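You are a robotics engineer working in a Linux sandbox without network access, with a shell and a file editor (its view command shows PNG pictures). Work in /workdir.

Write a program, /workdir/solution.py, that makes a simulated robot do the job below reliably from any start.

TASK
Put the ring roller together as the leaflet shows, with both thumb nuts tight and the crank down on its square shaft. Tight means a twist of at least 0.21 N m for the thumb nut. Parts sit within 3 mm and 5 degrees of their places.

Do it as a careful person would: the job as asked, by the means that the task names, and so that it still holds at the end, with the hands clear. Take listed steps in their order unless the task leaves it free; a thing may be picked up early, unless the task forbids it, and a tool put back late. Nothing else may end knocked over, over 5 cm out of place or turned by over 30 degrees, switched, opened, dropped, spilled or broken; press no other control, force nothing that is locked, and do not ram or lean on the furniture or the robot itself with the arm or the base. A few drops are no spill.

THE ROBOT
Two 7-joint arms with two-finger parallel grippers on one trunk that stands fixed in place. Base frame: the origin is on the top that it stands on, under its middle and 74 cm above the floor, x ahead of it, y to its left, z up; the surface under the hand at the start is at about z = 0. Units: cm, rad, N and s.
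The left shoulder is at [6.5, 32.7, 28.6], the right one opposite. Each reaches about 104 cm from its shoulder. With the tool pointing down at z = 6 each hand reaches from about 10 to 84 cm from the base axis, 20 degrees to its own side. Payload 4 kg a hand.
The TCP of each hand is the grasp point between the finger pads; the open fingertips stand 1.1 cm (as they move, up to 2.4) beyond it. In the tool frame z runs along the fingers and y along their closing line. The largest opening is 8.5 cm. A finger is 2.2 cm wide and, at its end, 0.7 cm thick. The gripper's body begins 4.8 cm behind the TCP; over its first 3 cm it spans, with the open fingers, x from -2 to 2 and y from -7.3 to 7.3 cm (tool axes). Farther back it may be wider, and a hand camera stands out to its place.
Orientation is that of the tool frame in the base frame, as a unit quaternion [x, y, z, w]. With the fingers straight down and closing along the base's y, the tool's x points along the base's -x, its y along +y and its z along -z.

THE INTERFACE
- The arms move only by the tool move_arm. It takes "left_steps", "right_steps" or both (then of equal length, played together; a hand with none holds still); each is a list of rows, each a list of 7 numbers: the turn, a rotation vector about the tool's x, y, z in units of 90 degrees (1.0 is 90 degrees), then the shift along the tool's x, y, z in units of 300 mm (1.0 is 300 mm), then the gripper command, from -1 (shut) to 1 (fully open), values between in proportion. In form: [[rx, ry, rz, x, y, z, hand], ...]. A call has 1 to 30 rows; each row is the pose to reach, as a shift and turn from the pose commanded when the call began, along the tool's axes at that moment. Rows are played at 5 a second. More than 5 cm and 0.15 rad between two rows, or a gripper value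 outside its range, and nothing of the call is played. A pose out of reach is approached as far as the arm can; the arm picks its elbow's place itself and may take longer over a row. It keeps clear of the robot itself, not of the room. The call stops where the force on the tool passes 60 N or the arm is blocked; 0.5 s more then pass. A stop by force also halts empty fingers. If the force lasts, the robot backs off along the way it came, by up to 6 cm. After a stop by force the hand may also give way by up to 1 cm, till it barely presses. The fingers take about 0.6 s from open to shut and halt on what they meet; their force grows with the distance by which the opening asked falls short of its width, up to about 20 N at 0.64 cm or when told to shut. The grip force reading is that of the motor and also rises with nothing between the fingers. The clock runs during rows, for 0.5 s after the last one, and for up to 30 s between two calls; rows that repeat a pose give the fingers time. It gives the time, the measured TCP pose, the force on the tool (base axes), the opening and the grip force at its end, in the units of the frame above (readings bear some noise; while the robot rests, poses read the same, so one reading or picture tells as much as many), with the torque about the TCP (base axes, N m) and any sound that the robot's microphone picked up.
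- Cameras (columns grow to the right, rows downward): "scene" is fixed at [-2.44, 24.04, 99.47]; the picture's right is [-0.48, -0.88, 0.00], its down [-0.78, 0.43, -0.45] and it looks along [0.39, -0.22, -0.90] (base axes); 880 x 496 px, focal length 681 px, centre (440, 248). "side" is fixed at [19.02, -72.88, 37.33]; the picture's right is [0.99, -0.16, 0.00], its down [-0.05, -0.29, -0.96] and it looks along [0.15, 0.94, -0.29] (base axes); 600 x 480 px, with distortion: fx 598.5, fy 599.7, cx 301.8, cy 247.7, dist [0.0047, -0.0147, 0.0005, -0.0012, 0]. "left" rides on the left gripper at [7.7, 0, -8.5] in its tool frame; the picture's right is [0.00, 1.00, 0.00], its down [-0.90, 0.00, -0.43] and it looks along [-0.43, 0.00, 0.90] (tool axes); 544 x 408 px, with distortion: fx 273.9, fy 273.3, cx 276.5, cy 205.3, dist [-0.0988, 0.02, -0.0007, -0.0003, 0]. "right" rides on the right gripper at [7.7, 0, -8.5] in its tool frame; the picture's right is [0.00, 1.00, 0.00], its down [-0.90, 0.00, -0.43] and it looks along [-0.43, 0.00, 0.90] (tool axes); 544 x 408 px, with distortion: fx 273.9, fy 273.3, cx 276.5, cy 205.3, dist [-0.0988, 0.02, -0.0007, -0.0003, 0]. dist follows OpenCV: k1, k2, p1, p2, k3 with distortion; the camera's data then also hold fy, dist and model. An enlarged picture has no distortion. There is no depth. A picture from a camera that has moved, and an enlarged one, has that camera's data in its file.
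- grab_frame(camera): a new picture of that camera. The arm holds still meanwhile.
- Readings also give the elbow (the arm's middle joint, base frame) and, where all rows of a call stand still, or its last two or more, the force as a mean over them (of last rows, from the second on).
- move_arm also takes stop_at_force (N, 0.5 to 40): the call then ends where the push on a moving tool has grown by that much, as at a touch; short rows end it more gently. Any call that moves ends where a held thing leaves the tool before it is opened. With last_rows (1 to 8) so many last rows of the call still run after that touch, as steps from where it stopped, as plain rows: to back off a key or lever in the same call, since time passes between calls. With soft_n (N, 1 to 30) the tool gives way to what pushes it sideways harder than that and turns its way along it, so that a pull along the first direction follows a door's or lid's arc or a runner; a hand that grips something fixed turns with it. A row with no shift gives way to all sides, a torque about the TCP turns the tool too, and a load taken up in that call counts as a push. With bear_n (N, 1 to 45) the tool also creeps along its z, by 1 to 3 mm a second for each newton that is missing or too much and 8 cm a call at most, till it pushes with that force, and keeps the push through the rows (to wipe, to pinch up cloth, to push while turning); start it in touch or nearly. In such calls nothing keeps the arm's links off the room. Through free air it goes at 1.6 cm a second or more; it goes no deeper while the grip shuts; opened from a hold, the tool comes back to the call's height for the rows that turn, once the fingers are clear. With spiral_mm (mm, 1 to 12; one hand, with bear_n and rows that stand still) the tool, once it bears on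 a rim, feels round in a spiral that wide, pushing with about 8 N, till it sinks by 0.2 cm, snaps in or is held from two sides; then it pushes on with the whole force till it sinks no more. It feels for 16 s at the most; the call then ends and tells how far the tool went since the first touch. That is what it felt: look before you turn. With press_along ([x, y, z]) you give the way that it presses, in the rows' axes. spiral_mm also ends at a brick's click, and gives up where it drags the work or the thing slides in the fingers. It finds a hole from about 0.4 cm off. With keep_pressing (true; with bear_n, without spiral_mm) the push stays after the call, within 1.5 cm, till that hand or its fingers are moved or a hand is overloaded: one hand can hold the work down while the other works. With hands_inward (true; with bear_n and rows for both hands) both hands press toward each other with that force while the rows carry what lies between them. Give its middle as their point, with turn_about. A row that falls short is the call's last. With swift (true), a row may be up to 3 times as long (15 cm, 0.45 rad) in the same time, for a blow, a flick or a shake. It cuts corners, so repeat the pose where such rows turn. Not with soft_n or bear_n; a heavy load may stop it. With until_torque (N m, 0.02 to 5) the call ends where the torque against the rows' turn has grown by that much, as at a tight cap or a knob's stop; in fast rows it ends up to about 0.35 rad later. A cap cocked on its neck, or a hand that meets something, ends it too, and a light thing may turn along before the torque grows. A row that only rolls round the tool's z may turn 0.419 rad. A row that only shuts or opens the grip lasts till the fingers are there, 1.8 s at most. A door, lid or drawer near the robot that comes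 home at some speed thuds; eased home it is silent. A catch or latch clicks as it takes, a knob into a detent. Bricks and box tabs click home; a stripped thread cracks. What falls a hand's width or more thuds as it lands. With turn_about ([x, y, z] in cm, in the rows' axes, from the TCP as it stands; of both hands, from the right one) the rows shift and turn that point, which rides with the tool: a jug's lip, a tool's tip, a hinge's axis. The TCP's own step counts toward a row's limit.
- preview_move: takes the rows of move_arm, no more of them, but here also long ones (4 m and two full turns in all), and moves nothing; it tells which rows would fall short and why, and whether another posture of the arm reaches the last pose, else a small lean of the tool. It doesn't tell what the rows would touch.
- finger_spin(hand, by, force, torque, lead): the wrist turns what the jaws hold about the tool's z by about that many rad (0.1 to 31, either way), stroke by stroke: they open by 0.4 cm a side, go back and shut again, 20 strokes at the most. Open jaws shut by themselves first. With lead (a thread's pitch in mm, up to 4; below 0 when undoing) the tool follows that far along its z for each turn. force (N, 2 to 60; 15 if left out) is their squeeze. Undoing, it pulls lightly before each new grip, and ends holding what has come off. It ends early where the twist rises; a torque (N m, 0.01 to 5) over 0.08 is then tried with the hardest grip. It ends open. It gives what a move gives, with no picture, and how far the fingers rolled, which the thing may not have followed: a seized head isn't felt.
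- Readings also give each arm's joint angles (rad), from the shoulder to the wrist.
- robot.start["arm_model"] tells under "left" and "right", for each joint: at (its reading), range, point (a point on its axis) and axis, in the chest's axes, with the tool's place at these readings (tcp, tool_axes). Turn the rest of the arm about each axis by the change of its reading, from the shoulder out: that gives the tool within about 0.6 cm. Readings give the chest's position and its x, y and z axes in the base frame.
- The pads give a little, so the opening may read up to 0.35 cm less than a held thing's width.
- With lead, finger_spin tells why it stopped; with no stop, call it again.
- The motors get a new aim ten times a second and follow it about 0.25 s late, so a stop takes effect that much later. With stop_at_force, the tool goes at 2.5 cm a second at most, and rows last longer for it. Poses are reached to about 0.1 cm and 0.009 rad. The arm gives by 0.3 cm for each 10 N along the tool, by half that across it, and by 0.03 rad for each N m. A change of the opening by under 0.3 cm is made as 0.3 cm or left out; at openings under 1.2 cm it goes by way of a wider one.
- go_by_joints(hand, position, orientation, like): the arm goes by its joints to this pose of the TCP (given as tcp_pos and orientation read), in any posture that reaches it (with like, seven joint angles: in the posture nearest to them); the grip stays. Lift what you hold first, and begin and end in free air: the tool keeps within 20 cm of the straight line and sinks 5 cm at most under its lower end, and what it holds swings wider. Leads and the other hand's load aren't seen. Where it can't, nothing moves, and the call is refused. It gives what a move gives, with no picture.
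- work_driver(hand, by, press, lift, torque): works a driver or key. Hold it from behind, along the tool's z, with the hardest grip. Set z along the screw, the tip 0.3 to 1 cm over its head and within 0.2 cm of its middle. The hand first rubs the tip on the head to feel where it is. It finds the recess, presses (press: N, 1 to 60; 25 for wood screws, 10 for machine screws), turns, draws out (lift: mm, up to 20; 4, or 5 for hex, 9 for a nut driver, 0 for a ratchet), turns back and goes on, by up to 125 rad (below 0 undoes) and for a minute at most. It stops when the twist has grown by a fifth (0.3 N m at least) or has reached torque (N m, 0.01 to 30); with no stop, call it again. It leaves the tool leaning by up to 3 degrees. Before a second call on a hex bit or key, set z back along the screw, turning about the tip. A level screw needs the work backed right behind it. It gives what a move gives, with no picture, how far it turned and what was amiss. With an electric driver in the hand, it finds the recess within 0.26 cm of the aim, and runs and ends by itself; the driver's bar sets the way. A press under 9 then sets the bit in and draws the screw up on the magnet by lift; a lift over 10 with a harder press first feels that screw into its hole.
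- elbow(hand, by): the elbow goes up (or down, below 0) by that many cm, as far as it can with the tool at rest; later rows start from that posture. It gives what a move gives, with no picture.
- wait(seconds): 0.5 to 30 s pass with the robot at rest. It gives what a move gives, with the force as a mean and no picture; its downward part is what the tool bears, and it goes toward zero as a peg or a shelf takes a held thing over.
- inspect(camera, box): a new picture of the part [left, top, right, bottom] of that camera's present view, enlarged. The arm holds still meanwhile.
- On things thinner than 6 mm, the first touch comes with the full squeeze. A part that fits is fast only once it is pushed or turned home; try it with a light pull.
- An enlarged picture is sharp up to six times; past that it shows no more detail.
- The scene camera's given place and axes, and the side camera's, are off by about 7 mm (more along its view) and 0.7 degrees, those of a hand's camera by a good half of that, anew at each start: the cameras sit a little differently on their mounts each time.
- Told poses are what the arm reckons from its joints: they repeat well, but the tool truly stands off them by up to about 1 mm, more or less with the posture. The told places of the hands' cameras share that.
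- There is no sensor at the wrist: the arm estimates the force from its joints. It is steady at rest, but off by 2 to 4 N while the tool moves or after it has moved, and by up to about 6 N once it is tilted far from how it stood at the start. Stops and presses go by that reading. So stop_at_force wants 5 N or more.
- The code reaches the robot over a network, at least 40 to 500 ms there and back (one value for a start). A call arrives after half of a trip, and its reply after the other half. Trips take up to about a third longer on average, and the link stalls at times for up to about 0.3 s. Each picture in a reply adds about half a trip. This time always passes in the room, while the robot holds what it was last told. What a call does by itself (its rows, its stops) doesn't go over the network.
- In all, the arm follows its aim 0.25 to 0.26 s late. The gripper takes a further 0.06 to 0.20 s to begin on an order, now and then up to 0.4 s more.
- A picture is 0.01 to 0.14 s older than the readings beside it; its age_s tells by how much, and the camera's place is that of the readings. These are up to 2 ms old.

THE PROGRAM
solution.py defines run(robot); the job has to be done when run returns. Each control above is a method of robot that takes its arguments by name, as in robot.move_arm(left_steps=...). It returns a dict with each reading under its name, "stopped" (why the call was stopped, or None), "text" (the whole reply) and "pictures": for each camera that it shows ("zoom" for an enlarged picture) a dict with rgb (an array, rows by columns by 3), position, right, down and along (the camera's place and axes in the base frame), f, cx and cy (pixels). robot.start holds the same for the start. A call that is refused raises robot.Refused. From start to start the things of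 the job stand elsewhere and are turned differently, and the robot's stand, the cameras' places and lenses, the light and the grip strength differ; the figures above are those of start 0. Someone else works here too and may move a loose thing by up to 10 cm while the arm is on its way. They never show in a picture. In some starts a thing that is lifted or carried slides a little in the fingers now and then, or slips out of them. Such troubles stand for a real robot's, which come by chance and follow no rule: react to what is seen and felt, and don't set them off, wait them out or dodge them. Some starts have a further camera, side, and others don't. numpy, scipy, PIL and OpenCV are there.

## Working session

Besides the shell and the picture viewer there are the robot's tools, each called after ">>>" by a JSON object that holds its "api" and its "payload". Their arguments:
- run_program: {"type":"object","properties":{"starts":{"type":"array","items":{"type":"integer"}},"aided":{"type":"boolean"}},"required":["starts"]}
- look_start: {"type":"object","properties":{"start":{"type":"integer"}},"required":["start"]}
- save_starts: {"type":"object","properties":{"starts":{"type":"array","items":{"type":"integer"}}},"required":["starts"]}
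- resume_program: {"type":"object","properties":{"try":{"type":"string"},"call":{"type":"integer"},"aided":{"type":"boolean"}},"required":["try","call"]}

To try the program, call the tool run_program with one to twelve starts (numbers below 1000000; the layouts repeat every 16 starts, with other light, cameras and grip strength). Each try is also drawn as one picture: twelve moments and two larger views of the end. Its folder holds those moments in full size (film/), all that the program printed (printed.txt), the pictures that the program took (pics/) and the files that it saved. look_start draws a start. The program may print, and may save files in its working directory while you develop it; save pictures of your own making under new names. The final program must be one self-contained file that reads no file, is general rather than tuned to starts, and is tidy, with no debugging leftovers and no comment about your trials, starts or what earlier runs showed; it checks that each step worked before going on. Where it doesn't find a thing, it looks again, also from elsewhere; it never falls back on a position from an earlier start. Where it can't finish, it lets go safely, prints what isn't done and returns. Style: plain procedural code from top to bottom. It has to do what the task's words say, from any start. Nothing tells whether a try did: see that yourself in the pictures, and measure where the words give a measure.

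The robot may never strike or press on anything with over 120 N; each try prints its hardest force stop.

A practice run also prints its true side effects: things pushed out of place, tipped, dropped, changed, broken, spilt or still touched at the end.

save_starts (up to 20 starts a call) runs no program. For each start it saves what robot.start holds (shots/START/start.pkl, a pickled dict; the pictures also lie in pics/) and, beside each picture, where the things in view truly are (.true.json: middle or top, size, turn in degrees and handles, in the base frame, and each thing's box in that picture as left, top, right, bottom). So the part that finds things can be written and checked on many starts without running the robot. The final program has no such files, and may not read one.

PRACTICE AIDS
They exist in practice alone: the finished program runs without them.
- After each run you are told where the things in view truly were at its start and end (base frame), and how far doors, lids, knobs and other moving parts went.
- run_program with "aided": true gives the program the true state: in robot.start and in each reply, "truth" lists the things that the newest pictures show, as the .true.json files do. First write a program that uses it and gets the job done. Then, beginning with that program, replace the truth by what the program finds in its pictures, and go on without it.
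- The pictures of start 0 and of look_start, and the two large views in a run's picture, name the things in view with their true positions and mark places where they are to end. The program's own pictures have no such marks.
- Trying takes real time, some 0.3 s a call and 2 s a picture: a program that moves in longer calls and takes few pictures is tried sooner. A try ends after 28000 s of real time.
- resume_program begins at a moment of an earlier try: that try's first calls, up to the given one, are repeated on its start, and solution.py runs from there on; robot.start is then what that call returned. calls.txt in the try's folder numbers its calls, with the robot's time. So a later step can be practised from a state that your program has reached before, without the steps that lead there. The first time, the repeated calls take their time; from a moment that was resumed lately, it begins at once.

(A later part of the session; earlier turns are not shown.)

>>> {"api": "run_program", "payload": {"starts": [712,713,716,719,728,729,732,735,731,734,725,720]}}

```text
start 712: the program ran to its end; ended at 686 s after 361 calls; force stops 0; side effects: none; picture: runs/046_start712/film.png
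truly, at the start (base frame, cm): bronze bush middle [34.1, 28.8, 1.8], turned 80.0 degrees; grooved roller middle [17.8, 12.7, 1.5], turned 74.0 degrees; bronze bush middle [31.2, 39.1, 1.8], turned -43.0 degrees; grooved roller middle [48.3, 46.6, 1.5], turned -175.0 degrees; knurled drive roller middle [47.2, -33.6, 4.5], turned -25.0 degrees; bridge plate middle [28.5, -14.4, 0.5], turned -105.0 degrees; crank middle [38.7, -6.3, 2.9], turned -133.0 degrees; thumb nut middle [40.2, 19.4, 0.8], turned -25.0 degrees; thumb nut middle [17.0, 36.3, 0.8], turned -106.0 degrees; leaflet middle [60.2, 1.1, 13.3], turned -99.0 degrees; rolled steel ring middle [63.9, 52.9, 2.4], turned -79.0 degrees; rolled steel ring middle [64.0, 53.0, 0.8], turned -90.0 degrees; crank rest middle [40.5, -17.5, 1.8], turned -90.0 degrees; roller rest middle [27.5, -29.0, 1.1], turned -90.0 degrees
truly, at the end (base frame, cm): bronze bush middle [28.2, 10.5, 3.8], turned 108.0 degrees; grooved roller middle [28.2, 10.5, 3.8], turned 58.0 degrees; bronze bush middle [28.2, 1.6, 3.7], turned -105.0 degrees; grooved roller middle [28.2, 1.6, 3.8], turned 98.0 degrees; knurled drive roller middle [34.6, 6.0, 5.0], turned 90.0 degrees; bridge plate middle [31.5, 6.0, 6.0], turned -90.0 degrees; crank middle [34.6, 0.9, 10.3], turned -90.0 degrees; thumb nut middle [28.2, 1.5, 7.2], turned 37.0 degrees; thumb nut middle [28.2, 10.5, 7.2], turned 112.0 degrees
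The ring roller is put together.

start 713: the program ran to its end; ended at 555 s after 257 calls; force stops 0; side effects: none; picture: runs/046_start713/film.png
truly, at the start (base frame, cm): bronze bush middle [40.6, 32.6, 1.8], turned 67.0 degrees; grooved roller middle [23.0, 39.9, 1.5], turned 133.0 degrees; bronze bush middle [39.4, 41.9, 1.8], turned 145.0 degrees; grooved roller middle [28.0, 61.2, 1.5], turned -143.0 degrees; knurled drive roller middle [13.0, -12.5, 4.5], turned -41.0 degrees; bridge plate middle [12.8, 16.1, 0.5], turned -145.0 degrees; crank middle [41.1, 28.2, 2.9], turned 162.0 degrees; thumb nut middle [19.8, 28.5, 0.8], turned 65.0 degrees; thumb nut middle [31.1, 42.7, 0.8], turned -66.0 degrees; crank rest middle [40.5, -7.5, 1.8], turned -90.0 degrees; leaflet middle [61.7, 25.2, 13.3], turned -86.0 degrees; roller rest middle [27.5, -19.0, 1.1], turned -90.0 degrees; rolled steel ring middle [63.9, 62.9, 2.4], turned -79.0 degrees; rolled steel ring middle [64.0, 63.0, 0.8], turned -90.0 degrees
truly, at the end (base frame, cm): bronze bush middle [28.1, 11.5, 3.7], turned -36.0 degrees; grooved roller middle [28.3, 20.5, 3.8], turned 104.0 degrees; bronze bush middle [28.2, 20.5, 3.7], turned 103.0 degrees; grooved roller middle [28.1, 11.5, 3.8], turned 127.0 degrees; knurled drive roller middle [34.6, 15.9, 5.0], turned -1.0 degrees; bridge plate middle [31.5, 16.0, 6.0], turned -90.0 degrees; crank middle [34.5, 10.8, 10.2], turned -91.0 degrees; thumb nut middle [28.2, 11.5, 7.2], turned 131.0 degrees; thumb nut middle [28.2, 20.5, 7.2], turned -83.0 degrees
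The ring roller is put together.

start 716: the program ran to its end; ended at 593 s after 276 calls; force stops 0; side effects: none; picture: runs/046_start716/film.png
truly, at the start (base frame, cm): bronze bush middle [39.4, 16.4, 1.8], turned 14.0 degrees; grooved roller middle [25.5, 21.2, 1.5], turned -100.0 degrees; bronze bush middle [22.1, 29.0, 1.8], turned 159.0 degrees; grooved roller middle [11.0, 4.6, 1.5], turned 118.0 degrees; knurled drive roller middle [35.7, -36.7, 4.5], turned -32.0 degrees; bridge plate middle [20.0, -18.3, 0.5], turned -132.0 degrees; crank middle [16.6, -20.2, 2.9], turned -61.0 degrees; thumb nut middle [9.6, 12.5, 0.8], turned -109.0 degrees; thumb nut middle [3.9, 22.9, 0.8], turned 92.0 degrees; leaflet middle [55.4, 5.5, 13.3], turned -95.0 degrees; crank rest middle [35.5, -22.5, 1.8], turned -90.0 degrees; rolled steel ring middle [58.9, 47.9, 2.4], turned -79.0 degrees; rolled steel ring middle [59.0, 48.0, 0.8], turned -90.0 degrees
truly, at the end (base frame, cm): bronze bush middle [23.2, -3.5, 3.8], turned -28.0 degrees; grooved roller middle [23.2, -3.4, 3.8], turned -69.0 degrees; bronze bush middle [23.2, 5.5, 3.8], turned 99.0 degrees; grooved roller middle [23.2, 5.5, 3.8], turned 90.0 degrees; knurled drive roller middle [29.6, 1.0, 5.0], turned 0.0 degrees; bridge plate middle [26.5, 1.0, 6.0], turned -90.0 degrees; crank middle [29.6, -4.1, 10.3], turned -90.0 degrees; thumb nut middle [23.2, -3.5, 7.2], turned -41.0 degrees; thumb nut middle [23.2, 5.5, 7.2], turned -142.0 degrees; roller rest middle [22.5, -34.0, 1.1], turned -90.0 degrees
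The ring roller is put together.

start 719: the program ran to its end; ended at 617 s after 272 calls; force stops 0; side effects: none; picture: runs/046_start719/film.png
truly, at the start (base frame, cm): bronze bush middle [36.1, 30.6, 1.8], turned 102.0 degrees; grooved roller middle [55.1, 43.8, 1.5], turned 4.0 degrees; bronze bush middle [22.2, 28.8, 1.8], turned 29.0 degrees; grooved roller middle [43.0, 38.3, 1.5], turned 148.0 degrees; knurled drive roller middle [30.7, -30.5, 2.5], turned 14.0 degrees; bridge plate middle [17.1, -4.0, 0.5], turned 113.0 degrees; crank middle [22.4, -1.0, 3.5], turned -12.0 degrees; thumb nut middle [26.0, 50.4, 0.8], turned 82.0 degrees; thumb nut middle [46.2, 12.3, 0.8], turned 60.0 degrees; crank rest middle [40.5, -7.5, 1.8], turned -90.0 degrees; leaflet middle [61.3, 16.2, 13.3], turned -86.0 degrees; roller rest middle [27.5, -21.2, 1.1], turned -76.0 degrees; rolled steel ring middle [63.9, 62.9, 2.4], turned -79.0 degrees; rolled steel ring middle [64.0, 63.0, 0.8], turned -90.0 degrees
truly, at the end (base frame, cm): bronze bush middle [28.2, 11.6, 3.7], turned 99.0 degrees; grooved roller middle [28.2, 11.6, 3.8], turned -88.0 degrees; bronze bush middle [28.2, 20.5, 3.8], turned 16.0 degrees; grooved roller middle [28.2, 20.6, 3.8], turned 91.0 degrees; knurled drive roller middle [34.6, 15.9, 5.0], turned 180.0 degrees; bridge plate middle [31.5, 16.0, 6.0], turned -90.0 degrees; crank middle [34.5, 10.8, 10.3], turned -90.0 degrees; thumb nut middle [28.2, 20.5, 7.2], turned 45.0 degrees; thumb nut middle [28.2, 11.5, 7.2], turned 130.0 degrees
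The ring roller is put together.

start 728: the program ran to its end; ended at 555 s after 266 calls; force stops 0; side effects: none; picture: runs/046_start728/film.png
truly, at the start (base frame, cm): bronze bush middle [34.1, 28.8, 1.8], turned 80.0 degrees; grooved roller middle [17.8, 12.7, 1.5], turned 74.0 degrees; bronze bush middle [31.2, 39.1, 1.8], turned -43.0 degrees; grooved roller middle [48.3, 46.6, 1.5], turned -175.0 degrees; knurled drive roller middle [47.2, -33.6, 4.5], turned -25.0 degrees; bridge plate middle [28.5, -14.4, 0.5], turned -105.0 degrees; crank middle [38.7, -6.3, 2.9], turned -133.0 degrees; thumb nut middle [40.2, 19.4, 0.8], turned -25.0 degrees; thumb nut middle [17.0, 36.3, 0.8], turned -106.0 degrees; leaflet middle [60.2, 1.1, 13.3], turned -99.0 degrees; crank rest middle [40.5, -17.5, 1.8], turned -90.0 degrees; roller rest middle [27.5, -29.0, 1.1], turned -90.0 degrees
truly, at the end (base frame, cm): bronze bush middle [28.2, 10.5, 3.8], turned 126.0 degrees; grooved roller middle [28.2, 10.5, 3.8], turned 60.0 degrees; bronze bush middle [28.2, 1.5, 3.7], turned -98.0 degrees; grooved roller middle [28.3, 1.5, 3.8], turned 172.0 degrees; knurled drive roller middle [34.6, 6.0, 5.0], turned -1.0 degrees; bridge plate middle [31.6, 6.0, 6.0], turned -90.0 degrees; crank middle [34.5, 0.9, 10.3], turned -91.0 degrees; thumb nut middle [28.2, 10.5, 7.2], turned 55.0 degrees; thumb nut middle [28.2, 1.5, 7.2], turned -12.0 degrees
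The ring roller is put together.

start 729: the program ran to its end; ended at 576 s after 293 calls; force stops 0; side effects: none; picture: runs/046_start729/film.png
truly, at the start (base frame, cm): bronze bush middle [40.6, 32.6, 1.8], turned 67.0 degrees; grooved roller middle [23.0, 39.9, 1.5], turned 133.0 degrees; bronze bush middle [39.4, 41.9, 1.8], turned 145.0 degrees; grooved roller middle [28.0, 61.2, 1.5], turned -143.0 degrees; knurled drive roller middle [13.0, -12.5, 4.5], turned -42.0 degrees; bridge plate middle [12.8, 16.1, 0.5], turned -145.0 degrees; crank middle [41.1, 28.1, 2.9], turned 162.0 degrees; thumb nut middle [19.8, 28.5, 0.8], turned 65.0 degrees; thumb nut middle [31.1, 42.7, 0.8], turned -66.0 degrees; rolled steel ring middle [63.9, 62.9, 2.4], turned -79.0 degrees; rolled steel ring middle [64.0, 63.0, 0.8], turned -90.0 degrees; crank rest middle [40.5, -7.5, 1.8], turned -90.0 degrees; leaflet middle [61.7, 25.2, 13.3], turned -86.0 degrees; roller rest middle [27.5, -19.0, 1.1], turned -90.0 degrees
truly, at the end (base frame, cm): bronze bush middle [28.2, 11.5, 3.7], turned -39.0 degrees; grooved roller middle [28.2, 20.4, 3.8], turned 104.0 degrees; bronze bush middle [28.2, 20.5, 3.8], turned 101.0 degrees; grooved roller middle [28.2, 11.5, 3.8], turned 125.0 degrees; knurled drive roller middle [34.6, 16.0, 5.0], turned 0.0 degrees; bridge plate middle [31.5, 16.0, 6.0], turned -90.0 degrees; crank middle [34.6, 10.9, 10.3], turned -90.0 degrees; thumb nut middle [28.2, 20.5, 7.2], turned 127.0 degrees; thumb nut middle [28.2, 11.5, 7.2], turned -3.0 degrees
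The ring roller is put together.

start 732: the program ran to its end; ended at 609 s after 274 calls; force stops 0; side effects: none; picture: runs/046_start732/film.png
truly, at the start (base frame, cm): bronze bush middle [39.4, 16.4, 1.8], turned 14.0 degrees; grooved roller middle [25.5, 21.2, 1.5], turned -100.0 degrees; bronze bush middle [22.1, 29.0, 1.8], turned 159.0 degrees; grooved roller middle [11.0, 4.6, 1.5], turned 118.0 degrees; knurled drive roller middle [35.7, -36.7, 4.5], turned -32.0 degrees; bridge plate middle [20.0, -18.3, 0.5], turned -132.0 degrees; crank middle [16.6, -20.2, 2.9], turned -61.0 degrees; thumb nut middle [9.6, 12.5, 0.8], turned -109.0 degrees; thumb nut middle [3.9, 22.9, 0.8], turned 92.0 degrees; leaflet middle [55.4, 5.5, 13.3], turned -95.0 degrees; crank rest middle [35.5, -22.5, 1.8], turned -90.0 degrees; rolled steel ring middle [58.9, 47.9, 2.4], turned -79.0 degrees; rolled steel ring middle [59.0, 48.0, 0.8], turned -90.0 degrees; roller rest middle [22.5, -34.0, 1.1], turned -90.0 degrees; grease tin middle [62.0, -41.0, 4.3], turned -102.0 degrees
truly, at the end (base frame, cm): bronze bush middle [23.2, 5.5, 3.8], turned -1.0 degrees; grooved roller middle [23.2, -3.6, 3.8], turned -75.0 degrees; bronze bush middle [23.2, -3.5, 3.8], turned 128.0 degrees; grooved roller middle [23.3, 5.5, 3.8], turned 74.0 degrees; knurled drive roller middle [29.6, 1.0, 5.0], turned 0.0 degrees; bridge plate middle [26.5, 1.1, 6.0], turned -90.0 degrees; crank middle [29.7, -4.0, 10.3], turned -90.0 degrees; thumb nut middle [23.2, 5.5, 7.2], turned -35.0 degrees; thumb nut middle [23.2, -3.5, 7.2], turned 120.0 degrees; roller rest middle [22.5, -34.0, 1.1], turned -90.0 degrees
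The ring roller is put together.

start 735: the program ran to its end; ended at 762 s after 308 calls; force stops 0; side effects: none; picture: runs/046_start735/film.png
truly, at the start (base frame, cm): bronze bush middle [36.1, 30.6, 1.8], turned 102.0 degrees; grooved roller middle [55.1, 43.8, 1.5], turned 4.0 degrees; bronze bush middle [22.2, 28.8, 1.8], turned 29.0 degrees; grooved roller middle [43.0, 38.3, 1.5], turned 148.0 degrees; knurled drive roller middle [30.7, -30.5, 2.5], turned 14.0 degrees; bridge plate middle [17.1, -4.0, 0.5], turned 113.0 degrees; crank middle [22.4, -1.0, 3.5], turned -12.0 degrees; thumb nut middle [26.0, 50.4, 0.8], turned 82.0 degrees; thumb nut middle [46.2, 12.3, 0.8], turned 60.0 degrees; crank rest middle [40.5, -7.5, 1.8], turned -90.0 degrees; roller rest middle [27.5, -21.2, 1.1], turned -76.0 degrees; rolled steel ring middle [63.9, 62.9, 2.4], turned -79.0 degrees; leaflet middle [61.3, 16.2, 13.3], turned -86.0 degrees; rolled steel ring middle [64.0, 63.0, 0.8], turned -90.0 degrees; grease tin middle [67.0, -26.0, 4.3], turned -102.0 degrees
truly, at the end (base frame, cm): bronze bush middle [28.2, 11.5, 3.8], turned 163.0 degrees; grooved roller middle [28.2, 11.5, 3.8], turned -98.0 degrees; bronze bush middle [28.2, 20.5, 3.8], turned 14.0 degrees; grooved roller middle [28.2, 20.5, 3.8], turned 104.0 degrees; knurled drive roller middle [34.6, 15.9, 5.0], turned -180.0 degrees; bridge plate middle [31.5, 16.0, 6.0], turned -90.0 degrees; crank middle [34.7, 10.8, 10.3], turned -90.0 degrees; thumb nut middle [28.2, 11.5, 7.2], turned 167.0 degrees; thumb nut middle [28.2, 20.5, 7.2], turned 146.0 degrees
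The ring roller is put together.

start 731: the program ran to its end; ended at 789 s after 342 calls; force stops 0; side effects: none; picture: runs/046_start731/film.png
truly, at the start (base frame, cm): bronze bush middle [11.6, 26.4, 1.8], turned 102.0 degrees; grooved roller middle [9.4, 48.1, 1.5], turned 73.0 degrees; bronze bush middle [44.9, 20.3, 1.8], turned -54.0 degrees; grooved roller middle [32.2, 50.9, 1.5], turned 17.0 degrees; knurled drive roller middle [31.1, 7.0, 4.5], turned 18.0 degrees; bridge plate middle [16.0, 5.3, 0.5], turned 67.0 degrees; crank middle [44.5, 3.2, 3.6], turned 59.0 degrees; thumb nut middle [23.7, 63.5, 0.8], turned -105.0 degrees; thumb nut middle [46.1, 25.8, 0.8], turned -101.0 degrees; crank rest middle [42.5, 0.7, 1.8], turned -85.0 degrees; leaflet middle [64.4, 28.6, 13.3], turned -87.0 degrees; roller rest middle [27.5, -9.0, 1.1], turned -90.0 degrees; grease tin middle [67.0, -16.0, 4.3], turned -102.0 degrees
truly, at the end (base frame, cm): bronze bush middle [28.2, 30.5, 3.8], turned 104.0 degrees; grooved roller middle [28.2, 21.5, 3.8], turned -17.0 degrees; bronze bush middle [28.2, 21.5, 3.8], turned -39.0 degrees; grooved roller middle [28.3, 30.5, 3.8], turned -15.0 degrees; knurled drive roller middle [34.6, 26.0, 5.0], turned 1.0 degrees; bridge plate middle [31.6, 26.1, 6.0], turned -90.0 degrees; crank middle [34.7, 21.0, 10.3], turned -90.0 degrees; thumb nut middle [28.2, 21.5, 7.2], turned -68.0 degrees; thumb nut middle [28.2, 30.5, 7.2], turned -10.0 degrees
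The ring roller is put together.

start 734: the program ran to its end; ended at 804 s after 378 calls; force stops 0; side effects: none; picture: runs/046_start734/film.png
truly, at the start (base frame, cm): bronze bush middle [37.8, -52.6, 1.8], turned 75.0 degrees; grooved roller middle [22.9, -45.1, 1.5], turned 81.0 degrees; bronze bush middle [19.2, -9.0, 1.8], turned -14.0 degrees; grooved roller middle [25.4, -59.1, 1.5], turned -52.0 degrees; knurled drive roller middle [6.9, -21.6, 4.5], turned 15.0 degrees; bridge plate middle [36.1, -16.3, 0.5], turned 162.0 degrees; crank middle [49.5, -26.1, 2.9], turned -35.0 degrees; thumb nut middle [12.8, -55.7, 0.8], turned -72.0 degrees; thumb nut middle [34.1, -37.2, 0.8], turned -66.0 degrees
truly, at the end (base frame, cm): bronze bush middle [21.8, -30.5, 3.8], turned 122.0 degrees; grooved roller middle [21.8, -30.5, 3.8], turned 96.0 degrees; bronze bush middle [21.8, -21.5, 3.8], turned 167.0 degrees; grooved roller middle [21.9, -21.6, 3.8], turned 25.0 degrees; knurled drive roller middle [15.4, -26.0, 5.0], turned 0.0 degrees; bridge plate middle [18.5, -26.1, 6.0], turned 90.0 degrees; crank middle [10.4, -26.0, 10.3], turned -180.0 degrees; thumb nut middle [21.8, -21.5, 7.2], turned 109.0 degrees; thumb nut middle [21.8, -30.5, 7.2], turned 2.0 degrees
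Not done: turn the crank as shown

start 725: the program ran to its end; ended at 826 s after 286 calls; force stops 0; side effects: none; picture: runs/046_start725/film.png
truly, at the start (base frame, cm): bronze bush middle [20.7, 9.5, 1.8], turned -74.0 degrees; grooved roller middle [11.4, 44.9, 1.5], turned -75.0 degrees; bronze bush middle [14.7, 20.4, 1.8], turned -138.0 degrees; grooved roller middle [30.1, 33.7, 1.5], turned 14.0 degrees; knurled drive roller middle [40.9, -20.1, 4.5], turned 169.0 degrees; bridge plate middle [17.8, -5.1, 0.5], turned 8.0 degrees; crank middle [35.9, 22.9, 3.8], turned 147.0 degrees; thumb nut middle [27.9, 51.3, 0.8], turned -173.0 degrees; thumb nut middle [26.7, 42.1, 0.8], turned -28.0 degrees; leaflet middle [60.7, 6.0, 13.3], turned -84.0 degrees; crank rest middle [40.5, -7.5, 1.8], turned -90.0 degrees; rolled steel ring middle [63.9, 62.9, 2.4], turned -79.0 degrees; rolled steel ring middle [64.0, 63.0, 0.8], turned -90.0 degrees; roller rest middle [27.5, -19.0, 1.1], turned -90.0 degrees
truly, at the end (base frame, cm): bronze bush middle [28.2, 11.6, 3.7], turned -77.0 degrees; grooved roller middle [28.2, 11.6, 3.8], turned 176.0 degrees; bronze bush middle [28.2, 20.5, 3.8], turned -138.0 degrees; grooved roller middle [28.1, 20.5, 3.8], turned 29.0 degrees; knurled drive roller middle [34.6, 16.0, 5.0], turned 179.0 degrees; bridge plate middle [31.6, 16.1, 6.0], turned -90.0 degrees; crank middle [34.5, 11.0, 10.3], turned -91.0 degrees; thumb nut middle [28.2, 20.5, 7.2], turned -171.0 degrees; thumb nut middle [28.2, 11.5, 7.2], turned -29.0 degrees
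Not done: tighten a nut

start 720: the program ran to its end; ended at 595 s after 313 calls; force stops 0; side effects: none; picture: runs/046_start720/film.png
truly, at the start (base frame, cm): bronze bush middle [38.4, 34.3, 1.8], turned 13.0 degrees; grooved roller middle [18.1, 6.7, 1.5], turned 41.0 degrees; bronze bush middle [38.5, 23.0, 1.8], turned 132.0 degrees; grooved roller middle [26.6, 23.5, 1.5], turned 37.0 degrees; knurled drive roller middle [17.9, -2.4, 2.5], turned 85.0 degrees; bridge plate middle [14.1, -14.9, 0.5], turned 9.0 degrees; crank middle [41.8, -17.6, 5.1], turned -112.0 degrees; thumb nut middle [35.0, 43.5, 0.8], turned -82.0 degrees; thumb nut middle [18.0, 15.1, 0.8], turned 177.0 degrees; crank rest middle [40.2, -14.0, 1.8], turned -58.0 degrees; leaflet middle [60.5, 13.5, 13.3], turned -82.0 degrees; roller rest middle [27.5, -29.0, 1.1], turned -90.0 degrees; grease tin middle [67.0, -36.0, 4.3], turned -102.0 degrees
truly, at the end (base frame, cm): bronze bush middle [28.2, 10.5, 3.8], turned 0.0 degrees; grooved roller middle [28.2, 10.4, 3.8], turned 30.0 degrees; bronze bush middle [28.2, 1.5, 3.8], turned 117.0 degrees; grooved roller middle [28.2, 1.5, 3.8], turned -6.0 degrees; knurled drive roller middle [34.6, 5.9, 5.0], turned -90.0 degrees; bridge plate middle [31.6, 6.0, 6.0], turned -90.0 degrees; crank middle [34.5, 0.8, 10.3], turned -90.0 degrees; thumb nut middle [28.2, 10.5, 7.2], turned -25.0 degrees; thumb nut middle [28.2, 1.5, 7.2], turned -114.0 degrees
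The ring roller is put together.
```

```bash
cd /workdir && cat src/90_steps.py
```

```text
# ---------------------------------------------------------------- handling parts

AS_TAKEN = (0.01, 0.015, 0.015, 0.15, 0.08, 0.12)
PIVOTED = (0.02, 0.2, 0.04, 0.8, 0.1, 0.8)
WRENCHED = (0.15, 0.2, 0.15, 1.0, 0.15, 1.0)
OUT_OF_REACH, NO_LUCK = 15, 2.5


def known(world, thing):
    return any(thing is other for other in world["things"])


def look_at(world, hand, thing, margin):
    """Takes a close look at a part and at that much round it; the part is forgotten if it isn't there."""
    notice(world, look(world, hand, middle_of(thing), thing["shape"]["radius"] + margin), thing)


def look_anew(world, thing):
    """Forgets a part that no hand can take, and looks from above at what really is where it seemed to be."""
    hand = look_from_above(world, middle_of(thing), 30) or "scene"
    world["things"] = without(world["things"], thing)
    notice(world, look(world, hand, middle_of(thing), thing["shape"]["radius"] + 6))


def reach_for(world, thing, plan):
    """Takes the open hand to where it hovers over its grasp on a part; False if it doesn't get there."""
    hand, tool = plan["hand"], thing["place"] @ plan["grasp"]
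    set_grip(world, hand, plan["opening"])
    if travel(world, hand, tool @ HOVER):
        return True
    shun(world, hand, tool, OUT_OF_REACH)
    return False


def close_on(world, thing, plan):
    """Goes in on a part from where the hand hovers and grips it; False, with the hand drawn back, if it isn't there."""
    hand, tool = plan["hand"], thing["place"] @ plan["grasp"]
    set_grip(world, hand, plan["opening"])
    reached = move(world, hand, [tool @ HOVER, tool], stop_at_force=12)
    if reached:
        grip(world, hand, 0)
        if abs(opening(world, hand) - plan["width"] + 0.1) < 0.4:
            world["things"], world["held"] = without(world["things"], thing), dict(thing, **plan)
            return True
        grip(world, hand, plan["opening"])
    shun(world, hand, tool, NO_LUCK if reached else OUT_OF_REACH)
    move(world, hand, [tool_place(world, hand) @ HOVER], 3)
    return False


def pick(world, thing, planner):
    """Takes hold of a part as the planner says, after a close look at it; one that isn't there is forgotten."""
    plan = planner(thing)
    for _ in range(4):
        if not plan:
            return False
        hand, tool = plan["hand"], thing["place"] @ plan["grasp"]
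        if not reach_for(world, thing, plan):
            plan = planner(thing)
            continue
        look_at(world, hand, thing, 3)
        if not known(world, thing):
            notice(world, look(world, hand))
            break
        plan = planner(thing)
        if plan and plan["hand"] == hand:
            change = untwist(inv(tool @ HOVER) @ thing["place"] @ plan["grasp"] @ HOVER)
            if norm(change[:3]) < 0.3 and norm(change[3:]) < 2.5:
                taken = close_on(world, thing, plan)
                world["things"] = without(world["things"], thing)
                return taken
    shun(world, hand, tool, NO_LUCK)
    return False


def still_held(world):
    """Whether the fingers, given time to shut, still have the part between them."""
    held = world["held"]
    grip(world, held["hand"], 0)
    if opening(world, held["hand"]) < 0.5 * held["width"]:
        let_go(world)
    return world["held"] is not None


def held_place(world):
    return tool_place(world, world["held"]["hand"]) @ inv(world["held"]["grasp"])


def measure_held(world):
    """Measures anew how the part sits in the fingers; False if it can't be made out."""
    held = world["held"]
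    hand, name, shape = held["hand"], held["kind"], held["shape"]
    tool = tool_place(world, hand)
    view = look(world, hand, carried(held_place(world), shape["middle"]), shape["radius"] + 0.8)

    def tried(degrees, spread, stages):
        place = tool @ about((0, 0, 1.5), turn("y", degrees)) @ inv(held["grasp"])
        place = fit(view, shape, place, spread, stages, world["things"], tool[:3, :3])
        return sighting(view, name, place, world["things"])

    seen = tried(0, AS_TAKEN, FINE)
    for spread, degrees in product((PIVOTED, WRENCHED), (0, -20, 20, -45, 45)):
        slid = best_of([tried(degrees, spread, way + FINE[1:]) for way in (BY_PAINT, BY_EDGES)])
        seen = slid if slid["quality"] > seen["quality"] + 0.04 else seen
        if seen["quality"] > 0.68:
            break
    if seen["quality"] > FOUND:
        held["grasp"] = inv(seen["place"]) @ tool
    held["place"] = held_place(world)
    return seen["quality"] > FOUND


def carry(world, place):
    """Takes the held part over the things to a place in free air; False if it doesn't get there."""
    held = world["held"]
    if travel(world, held["hand"], place @ held["grasp"]):
        return True
    if still_held(world):
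        shun(world, held["hand"], place @ held["grasp"], OUT_OF_REACH)
    return False


def let_go(world):
    """Opens the fingers a little and draws the hand back from the part."""
    held, world["held"] = world["held"], None
    grip(world, held["hand"], opening(world, held["hand"]) + LETTING_GO + 0.1)
    move(world, held["hand"], [tool_place(world, held["hand"]) @ HOVER], 3)


def set_down(world):
    """Puts the held part on a free piece of the table."""
    for _ in range(3):
        held = world["held"]
        if not held:
            return
        held["place"] = held_place(world)
        grasp = dict(tool=held["grasp"], width=held["width"], cost=0)
        plan = best_plan(world, held, [grasp], free_goals(world, held), [held["hand"]])
        if plan and carry(world, raised(plan["goal"], 3)):
            measure_held(world)
            move(world, held["hand"], [raised(plan["goal"], 2) @ held["grasp"]], stop_at_force=8)
            break
    if world["held"]:
        height = carried(held_place(world), held["shape"]["corners"])[:, 2].min()
        move(world, held["hand"], [raised(tool_place(world, held["hand"]), -height)], stop_at_force=8)
        thing = dict(held, place=held_place(world))
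        let_go(world)
        world["things"].append(thing)
        look_at(world, held["hand"], thing, 4)


def set_aside(world, thing):
    """Moves a part to where it is out of the way and easy to take; False if no hand can."""
    def planner(thing):
        return best_plan(world, thing, grasps_for(thing), free_goals(world, thing))

    if not planner(thing):
        return False
    if pick(world, thing, planner):
        set_down(world)
    return True


# ---------------------------------------------------------------- putting it together

STEPS = (*(("bush", pose((*at, PLATE_TOP))) for at in POSTS),
         *(("roller", pose((*at, 2.3))) for at in POSTS),
         ("drive", pose((*SHAFT, 0.5))),
         ("bridge", pose((-3, 0, 5.5))),
         *(("nut", pose((*at, 6.5))) for at in POSTS),
         ("crank", pose((*SHAFT, 6.55)) @ turn("z", -90)))
ENTRY = dict(bush=5.45, roller=5.15, drive=1.5, bridge=3.9, nut=0.95, crank=2.9)
CRANK_SAG = about((0, 0, 0.5), turn("y", 3.5))
THREAD_LEAD = 0.15
STROKE = 3.8
TORQUES = (0.42, 0.38, 0.34, 0.3, 0.27, 0.25)


def seat_goals(world, name, seat):
    """The places at which a part would be on its seat, with a cost for those that leave the crank to be turned."""
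    place = world["plate"] @ seat
    if name == "bridge":
        return [(0, place)]
    if name == "crank":
        square = (heading(inv(place) @ seated(world, "drive")["place"]) + 45) % 90 - 45
        return [(3 * (yaw != 0), place @ turn("z", square + yaw)) for yaw in (0, 90, 180, 270)]
    return [(1.5 * (name == "drive" and yaw % 90 != 0), place @ turn("z", yaw)) for yaw in ALL_ROUND]


def read_square(world, crank):
    """Finds out how the drive roller's square stands: from the crank if that is on it, else by a look."""
    drive = seated(world, "drive")
    seen, top = crank, carried(drive["place"], (0, 0, 8))
    if offset(drive["place"], crank["place"])[0] > 1:
        hand = look_from_above(world, top, 22) or "scene"
        seen = measure(look(world, hand, top, 3), "drive", drive["place"], (0.005, 0.005, 0.5, 0.3, 0.3, 0.1),
                       without(world["things"], drive), [FINE])
    if seen["quality"] > FOUND:
        drive["place"] = drive["place"] @ turn("z", heading(inv(drive["place"]) @ seen["place"]))


def plate_shift(world, hand, part):
    """How far the plate seems off its place to this hand's camera, which is how far the arm is off here."""
    view = look(world, hand)
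    others = without(world["things"], seated(world, "plate"), part) + [part]
    place = fit(view, SHAPES["plate"], world["plate"], (0.0003, 0.0003, 0.001, 0.1, 0.1, 0.01), FINE, others)
    return place @ inv(world["plate"]) if sighting(view, "plate", place, others)["quality"] > FOUND else pose()


def offset(goal, place):
    """How far a part is beside its goal, how far above it, and by how many degrees it leans."""
    error = inv(goal) @ place
    return norm(error[:2, 3]), error[2, 3], tilt(error)


def lower_onto_seat(world):
    """Lines the held part up over its seat and lowers it till it is down, or a nut till it is on its stud."""
    held = world["held"]
    hand, name = held["hand"], held["kind"]
    entry, rest = ENTRY[name], ENTRY[name] * (name == "nut")
    for _ in range(3):
        if not carry(world, raised(held["goal"], entry + 2)) or not measure_held(world):
            return False
        goal = held["seat"] = plate_shift(world, hand, held) @ held["goal"]
        tool = goal @ held["grasp"]
        if sunk(height_map(world["things"], [0])[0], raised(tool, rest + 0.1), hand_points(held["width"] + 0.3)) > 0:
            return False
        move(world, hand, [raised(tool, entry + 0.4)], stop_at_force=10)
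        move(world, hand, [raised(tool, rest - 0.1)], stop_at_force=10)
        for feeling in (False, True):
            if feeling:
                now = tool_place(world, hand)
                move(world, hand, [now], bear_n=15, spiral_mm=3, press_along=(-now[2, :3]).tolist())
            if not still_held(world):
                return False
            measure_held(world)
            beside, above, lean = offset(goal, held["place"])
            if beside < 0.3 and above < rest + 0.22 and lean < 4:
                return True
            if beside > 0.4 or lean > 6 or name in ("nut", "crank"):
                break
        move(world, hand, [raised(tool_place(world, hand), max(entry + 1.5 - above, 1))], 2)
    return False


def run_down(world):
    """Turns the nut that was just set on its stud most of the way down, in long strokes; False if it is gone."""
    nut = world["held"]
    hand, wide = nut["hand"], nut["width"] + LETTING_GO
    grip(world, hand, wide)
    upright = turn("z", heading(tool_place(world, hand) @ DOWN)) @ DOWN
    move(world, hand, [pose(carried(nut["seat"], (0, 0, ENTRY["nut"] + 2.45))) @ upright])
    for _ in range(9):
        wind_wrist(world, hand, -STROKE / 2)
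        grip(world, hand, 0)
        if abs(opening(world, hand) - nut["width"]) > 0.4:
            return False
        stroke(world, hand, STROKE, STROKE * THREAD_LEAD / (2 * np.pi))
        grip(world, hand, wide)
    wind_wrist(world, hand, -0.5)
    return True


def tighten(world):
    """Turns the nut between the fingers till it is tight, asking for less twist each time that they only slip."""
    hand = world["held"]["hand"]
    for torque in TORQUES:
        world["reading"] = world["robot"].finger_spin(hand=hand, by=13, lead=10 * THREAD_LEAD, torque=torque)
        if "rose to the torque" in (world["reading"]["stopped"] or ""):
            return True
    return False


def confirm(world, part):
    """Looks, if need be from two places, whether a part that was let go is at its goal; notes it as seated or loose."""
    hand, name, shape, others = part["hand"], part["kind"], part["shape"], world["things"]
    sag = CRANK_SAG if name == "crank" else pose()
    part["place"], world["things"] = part["goal"], others + [part]
    for again in (False, True):
        if again:
            hand = look_from_above(world, middle_of(part), 28) or hand
        goal = plate_shift(world, hand, part) @ part["goal"]
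        view = look(world, hand, middle_of(part), shape["radius"] + 1)
        seen = measure(view, name, goal @ sag, (0.02, 0.02, 0.3, 0.1, 0.1, 0.6), others, (FINE, BY_EDGES, BY_PAINT))
        beside, above, lean = offset(goal, seen["place"] @ inv(sag))
        if seen["quality"] > FOUND and beside < 0.3 and above < 0.28 and lean < 4:
            part.update(seen, place=part["goal"] @ turn("z", heading(inv(goal) @ seen["place"])), seated=True)
            return True
    world["things"] = others + [seen] * int(seen["quality"] > 0.6)
    notice(world, view)
    return False


def fit_part(world, name, seat):
    """Finds a part of this kind, frees it, and puts it on the seat; False if that can't be done."""
    def planner(thing):
        grasps = [grasp for grasp in grasps_for(thing) if name != "nut" or grasp["tool"][2, 2] < -0.999]
        lying_crank = name == "crank" and tilt(thing["place"]) > 45
        return None if lying_crank else best_plan(world, thing, grasps, seat_goals(world, name, seat))

    goal = world["plate"] @ seat
    for _ in range(20):
        survey(world, PARTS)
        if not loose(world, name):
            return False
        thing = max(loose(world, name), key=lambda thing: thing["quality"] + covers(thing, thing["shape"], goal))
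        if name == "crank":
            read_square(world, thing)
        others = sorted((other for kind in PARTS for other in without(loose(world, kind), thing)),
                        key=lambda other: norm(middle_of(other) - middle_of(thing)))
        in_the_way = [other for other in others if covers(other, thing["shape"], goal)
                      or middle_of(other)[2] > middle_of(thing)[2] and covers(other, thing["shape"], thing["place"])]
        near = [other for other in others if norm(middle_of(other) - middle_of(thing)) < other["shape"]["radius"] + 10]
        if in_the_way or not planner(thing):
            stuck = in_the_way or [thing] + near
            if not any(set_aside(world, other) for other in stuck):
                look_anew(world, stuck[0])
        elif pick(world, thing, planner):
            part = world["held"]
            threaded = name == "nut" and offset(goal, part["place"])[0] < 0.3
            tight = name != "nut"
            if threaded or lower_onto_seat(world):
                tight = tight or (threaded or run_down(world)) and tighten(world)
                let_go(world)
            elif world["held"]:
                shun(world, part["hand"], part["goal"] @ part["grasp"], NO_LUCK)
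                set_down(world)
                continue
            if confirm(world, part):
                world["undone"] += [] if tight else ["tighten a nut"]
                return True
    return False


def turn_crank(world):
    """Swings the seated crank round to where the leaflet shows it; False if that can't be done."""
    def angle_left():
        return heading(inv(seated(world, "crank")["place"]) @ world["plate"] @ STEPS[-1][1])

    for attempt in range(6):
        crank, angle = seated(world, "crank"), np.clip(angle_left(), -90, 90)
        arc = [crank["place"] @ turn("z", degrees) for degrees in np.linspace(0, angle, 13)]
        grasps = [grasp for grasp in grasps_for(crank) if grasp["tool"][2, 2] < -0.8]
        plan = best_plan(world, crank, grasps, [(0, arc[-1])])
        if not plan or abs(angle) < 1.5 + 0.5 * attempt:
            break
        if reach_for(world, crank, plan) and close_on(world, crank, plan):
            part = world["held"]
            move(world, plan["hand"], [place @ plan["grasp"] for place in arc], stop_at_force=15)
            part["goal"] = crank["place"] @ turn("z", heading(inv(crank["place"]) @ held_place(world)))
            let_go(world)
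            if not confirm(world, part) and not fit_part(world, *STEPS[-1]):
                world["undone"].insert(0, "fit a crank")
                return False
    return abs(angle_left()) < 5


def assemble(world):
    """Does the job step by step, and strikes each step off the list of what is undone."""
    clear_view(world)
    if not (find_bench(world) and calibrate(world)):
        return
    world["undone"].pop(0)
    survey(world, KINDS)
    for name, seat in STEPS:
        if not fit_part(world, name, seat):
            return
        world["undone"].pop(0)
    if turn_crank(world):
        world["undone"].pop(0)


def run(robot):
    world = wake(robot)
    world["undone"] = ["find the base plate"] + ["fit a " + name for name, _ in STEPS] + ["turn the crank as shown"]
    for stage in (assemble, set_down, park_both):
        try:
            stage(world)
        except robot.Refused as refusal:
            print("The robot refused a call:", refusal)
    print("Not done: " + ", ".join(world["undone"]) if world["undone"] else "The ring roller is put together.")
```

```bash
cd /workdir && grep -n "finger_spin" runs/046_start725/calls.txt; tail -45 runs/046_start725/calls.txt | awk '{printf "%s:%s:%s  ", $1,$2,substr($4,1,4)} END {print ""}'; echo; grep -n "finger_spin" runs/046_start734/calls.txt;  tail -160 runs/046_start734/calls.txt | awk '{printf "%s:%s:%s  ", $1,$2,substr($4,1,4)} END {print ""}'; cat dev/hook.py | head -120
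```

```text
199:199 444.4 s finger_spin
200:200 446.6 s finger_spin
201:201 448.8 s finger_spin
202:202 450.9 s finger_spin
203:203 453.1 s finger_spin
204:204 455.3 s finger_spin
259:259 601.5 s finger_spin
260:260 663.8 s finger_spin
261:261 723.5 s finger_spin
262:262 778.9 s finger_spin
242:522.8:move  243:523.9:move  244:527.1:move  245:528.2:move  246:531.5:move  247:532.6:move  248:535.9:move  249:537.3:move  250:540.7:move  251:542.0:move  252:545.3:move  253:546.9:move  254:550.9:move  255:552.2:move  256:555.4:move  257:556.5:move  258:558.7:move  259:601.5:fing  260:663.8:fing  261:723.5:fing  262:778.9:fing  263:779.9:move  264:782.0:move  265:782.2:insp  266:782.5:insp  267:785.0:move  268:785.2:insp  269:790.6:move  270:790.8:insp  271:799.0:move  272:800.2:move  273:805.4:move  274:808.5:move  275:808.7:insp  276:809.1:insp  277:811.3:move  278:813.3:move  279:814.2:move  280:814.4:insp  281:815.8:move  282:817.0:move  283:817.2:insp  284:817.5:insp  285:823.0:move  286:825.7:move  

283:283 587.8 s finger_spin
355:355 762.5 s finger_spin
219:411.4:insp  220:416.5:move  221:416.7:insp  222:421.1:move  223:422.4:move  224:425.4:move  225:425.6:insp  226:427.0:move  227:428.5:move  228:429.6:move  229:431.0:move  230:431.3:insp  231:436.8:move  232:442.9:move  233:444.3:move  234:444.4:insp  235:449.1:move  236:450.9:move  237:453.6:move  238:453.8:insp  239:454.3:insp  240:455.8:move  241:456.8:move  242:458.5:move  243:458.7:insp  244:460.0:move  245:461.6:move  246:465.2:move  247:466.3:move  248:470.2:move  249:471.9:move  250:475.8:move  251:477.1:move  252:481.1:move  253:482.2:move  254:486.3:move  255:487.4:move  256:491.3:move  257:492.8:move  258:496.7:move  259:498.0:move  260:501.9:move  261:503.6:move  262:507.5:move  263:508.8:move  264:512.8:move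  265:514.1:move  266:518.1:move  267:519.2:move  268:523.1:move  269:524.2:move  270:528.0:move  271:529.3:move  272:533.3:move  273:534.8:move  274:538.6:move  275:540.0:move  276:544.1:move  277:545.6:move  278:549.7:move  279:551.0:move  280:555.0:move  281:556.5:move  282:558.9:move  283:587.8:fing  284:588.9:move  285:590.1:move  286:590.3:insp  287:590.7:insp  288:597.3:move  289:599.7:move  290:605.3:go_b  291:611.2:move  292:613.6:move  293:613.8:insp  294:618.6:move  295:619.9:move  296:625.3:move  297:625.5:insp  298:626.7:move  299:628.2:move  300:629.3:move  301:630.7:move  302:630.9:insp  303:637.1:move  304:639.3:move  305:644.0:move  306:644.2:insp  307:648.0:move  308:649.8:move  309:651.9:move  310:652.1:insp  311:652.5:insp  312:654.0:move  313:655.0:move  314:655.8:move  315:656.0:insp  316:657.3:move  317:658.2:move  318:660.0:move  319:661.2:move  320:665.2:move  321:666.3:move  322:670.0:move  323:671.1:move  324:674.9:move  325:676.0:move  326:679.7:move  327:681.0:move  328:684.6:move  329:685.9:move  330:689.6:move  331:690.8:move  332:694.4:move  333:695.5:move  334:699.2:move  335:700.3:move  336:703.9:move  337:705.0:move  338:708.6:move  339:710.0:move  340:713.6:move  341:714.7:move  342:718.4:move  343:719.5:move  344:723.1:move  345:724.2:move  346:727.9:move  347:729.2:move  348:732.9:move  349:734.0:move  350:737.7:move  351:738.8:move  352:742.4:move  353:743.6:move  354:746.2:move  355:762.5:fing  356:764.0:move  357:765.3:move  358:765.5:insp  359:765.9:insp  360:767.9:move  361:768.0:insp  362:771.0:move  363:771.2:insp  364:779.7:move  365:781.0:move  366:786.1:move  367:786.3:insp  368:786.8:insp  369:788.4:move  370:790.5:move  371:791.4:move  372:791.8:insp  373:793.3:move  374:794.8:move  375:795.0:insp  376:795.3:insp  377:801.4:move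  378:804.3:move  


# ======================= DEV HOOK =======================
import pickle as _pk, time as _tm, sys as _sys, traceback as _tb
np.set_printoptions(suppress=True, linewidth=220, precision=2)
_LOG = []
_W = {}
def dlog(*a):
    line = '[%6.1f] ' % _W.get('clock', 0) + ' '.join(str(x) for x in a)
    _LOG.append(line)
    open('log.txt', 'a').write(line + '\n')
class _Rec:
    def __init__(self, robot):
        self._r = robot; self.start = robot.start; self.Refused = robot.Refused; self.n = 0
        self.f = open('rec.pkl', 'wb'); self._save('start', {}, robot.start)
    def _save(self, name, kw, r):
        r = dict(r)
        if 'pictures' in r:
            r['pictures'] = {c: dict(p, rgb=cv2.imencode('.png', p['rgb'])[1]) for c, p in r['pictures'].items()}
        _pk.dump((name, kw, r), self.f); self.f.flush()
    def __getattr__(self, name):
        def call(**kw):
            try:
                r = getattr(self._r, name)(**kw)
            except self.Refused as e:
                dlog('REFUSED', name, e); self._save(name, kw, dict(refused=str(e))); raise
            self.n += 1
            if r.get('stopped'): r['text'] = r['text'].replace(r['stopped'], '')
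            self._save(name, kw, r)
            _W['clock'] = r.get('clock', _W.get('clock', 0)); _W['truth'] = r.get('truth') or _W.get('truth')
            extra = [l for l in r['text'].split('\n') if l.strip() and not l.startswith(('left_', 'right_', 'chest', 'clock')) and 'joints allow a turn' not in l]
            h = 'left' if 'left_steps' in kw or kw.get('hand') == 'left' else 'right'
            if name == 'inspect':
                dlog('#%d' % self.n, 'inspect', kw)
            elif h + '_tcp_pos' in r:
                dlog('#%d' % self.n, name, h, len(kw.get(h + '_steps', [])), {k: v for k, v in kw.items() if 'steps' not in k} or '', 'p', r[h + '_tcp_pos'], 'w', r[h + '_gripper_width'],
                     'F', r[h + '_force'], 'Mz', r[h + '_moment'][2], 'q', np.round(r[h + '_joint angles'], 1), (r['stopped'] or '')[:90], ' | '.join(extra)[:500])
            else:
                dlog('#%d' % self.n, name, ' | '.join(extra)[:400])
            return r
        return call
def _brief(t):
    return '%s%s t%.0f h%.0f q%.2f s%.2f' % (t['kind'], middle_of(t), tilt(t['place']), heading(t['place']), t['quality'], t.get('share', 0))
def _state(world):
    return {k: v for k, v in world.items() if k != 'robot'}
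def _slim(x):
    if isinstance(x, dict): return {k: _slim(v) for k, v in x.items() if k not in ('shape', 'robot', 'pictures')}
    if isinstance(x, list): return [_slim(v) for v in x]
    return x
def _fat(x):
    if isinstance(x, dict):
        x = {k: _fat(v) for k, v in x.items()}
        if 'kind' in x: x['shape'] = SHAPES[x['kind']]
    if isinstance(x, list): return [_fat(v) for v in x]
    return x
def _trace(name, after=None):
    f = globals()[name]
    def g(*a, **k):
        t0 = _tm.process_time(); r = f(*a, **k)
        dlog('  <' + name + '>', 'cpu %.1f' % (_tm.process_time() - t0), after(r, *a, **k) if after else r)
        return r
    globals()[name] = g
_wake = wake; _bp = best_plan
def wake(robot):
    _W['world'] = _wake(_Rec(robot)); return _W['world']
_trace('search', lambda r, *a: [_brief(t) for t in r])
_se = settle
def settle(*a):
    r = _se(*a)
    if r['quality'] > .4 and r['share'] > .3 or _sys._getframe(1).f_code.co_name == 'notice': dlog('  <settle>', _sys._getframe(1).f_code.co_name, _brief(r))
    return r
_trace('find_leaflet', lambda r, *a: _brief(r))
_trace('calibrate', lambda r, w: (r, w['plate'][:3, 3], heading(w['plate']), {c: untwist(e) * (57, 57, 57, 1, 1, 1) for c, e in w['mount_error'].items()}))
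_trace('survey', lambda r, w, n: [_brief(t) for t in w['things'] if t['kind'] in n])
_trace('best_plan', lambda p, w, t, *a: p and '%s %s c%.1f open%.1f w%.1f g%s tilt %.0f/%.0f goal%s t%.0f h%.0f' % (t['kind'], p['hand'], p['cost'], p['opening'] or 0, p['width'], p['grasp'][:3, 3],
       tilt(t['place'] @ p['grasp'] @ DOWN), tilt(p['goal'] @ p['grasp'] @ DOWN), p['goal'][:3, 3], tilt(p['goal']), heading(p['goal'])))
_trace('plate_shift', lambda r, w, *a: untwist(inv(w['plate']) @ r @ w['plate']) * (57, 57, 57, 1, 1, 1))
_trace('offset', lambda r, g, p: (np.array(r), (inv(g) @ p)[:2, 3], 'h %.1f' % heading(inv(g) @ p)))
_trace('confirm', lambda r, w, p: (r, _brief(p)))
for _n in ('pick', 'close_on', 'lower_onto_seat', 'set_aside', 'set_down', 'run_down', 'tighten', 'turn_crank'): _trace(_n)
_trace('read_square', lambda r, w, c: heading(inv(w['plate']) @ seated(w, 'drive')['place']))
_rd, _ti = run_down, tighten
def run_down(world):
    if not _W['cfg'].get('quick'): return _rd(world)
    n = world['held']; stroke(world, n['hand'], 1.2, .03); n['goal'] = raised(n['goal'], .83); return True
def tighten(world):
    return bool(_W['cfg'].get('quick')) or _ti(world)
_mh = measure_held
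def measure_held(world):
    g = world['held']['grasp']; _W['sight'] = []; r = _mh(world)
    dlog('  <measure_held>', r, 'change in tool frame', untwist(inv(world['held']['grasp']) @ g) * (57, 57, 57, 1, 1, 1), np.array(_W['sight'])); return r
_si = sighting
def sighting(*a):
    r = _si(*a); _W.setdefault('sight', []).append(r['quality']); return r
_fp = fit_part
def fit_part(world, name, seat):
    k = next(i for i, (n, s) in enumerate(STEPS) if s is seat)
    if k < _W.get('skip', 0): return True
    if k >= _W.get('until', 99): return False
    n = world['robot'].n
    _pk.dump((k, _slim(world)), open('w_%d.pkl' % n, 'wb'))
    dlog('=== STEP', k, name, 'after call', n); print('step', k, name, 'call', n, 'clock', _W.get('clock'))
    return _fp(world, name, seat)
_fly = fly
_RNG = np.random.default_rng()
def fly(world, hand, goal):
    h = world['held']; p = _W['cfg'].get('drop', 0); done = _W.setdefault('dropped', [])
    if not (h and h['hand'] == hand and p and h['kind'] not in done and h['kind'] in _W['cfg'].get('kinds', PARTS) and _RNG.random() < p): return _fly(world, hand, goal)
    done.append(h['kind']); T = tool_place(world, hand)
    rows = rows_between(T, route(world, hand, goal, tool_points(world, hand)), 4.5)[:26]
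    k = int(_RNG.integers(1, len(rows) + 1)); rows = (rows + rows[-1:] * 3)[:k + 3]; st = steps(world, hand, rows)
    for r in st[k - 1:]: r[6] = min(1., 2 * (h['width'] + 2.5) / OPEN - 1)
    dlog('!!! DROP', h['kind'], 'at', rows[k][:3, 3])
    world['reading'] = world['robot'].move_arm(**{hand + '_steps': st}); grip(world, hand, 0)
    return False
_gf, _co = grasps_for, close_on
def grasps_for(thing):
    if _W['cfg'].get('slant', 0) > 0 and upper_side(thing) is not None and known(_W['world'], thing):
        return [g for g in slanting_grasps(thing) if .45 < abs(g['tool'][2, 1]) < .89]
    return _gf(thing)
```

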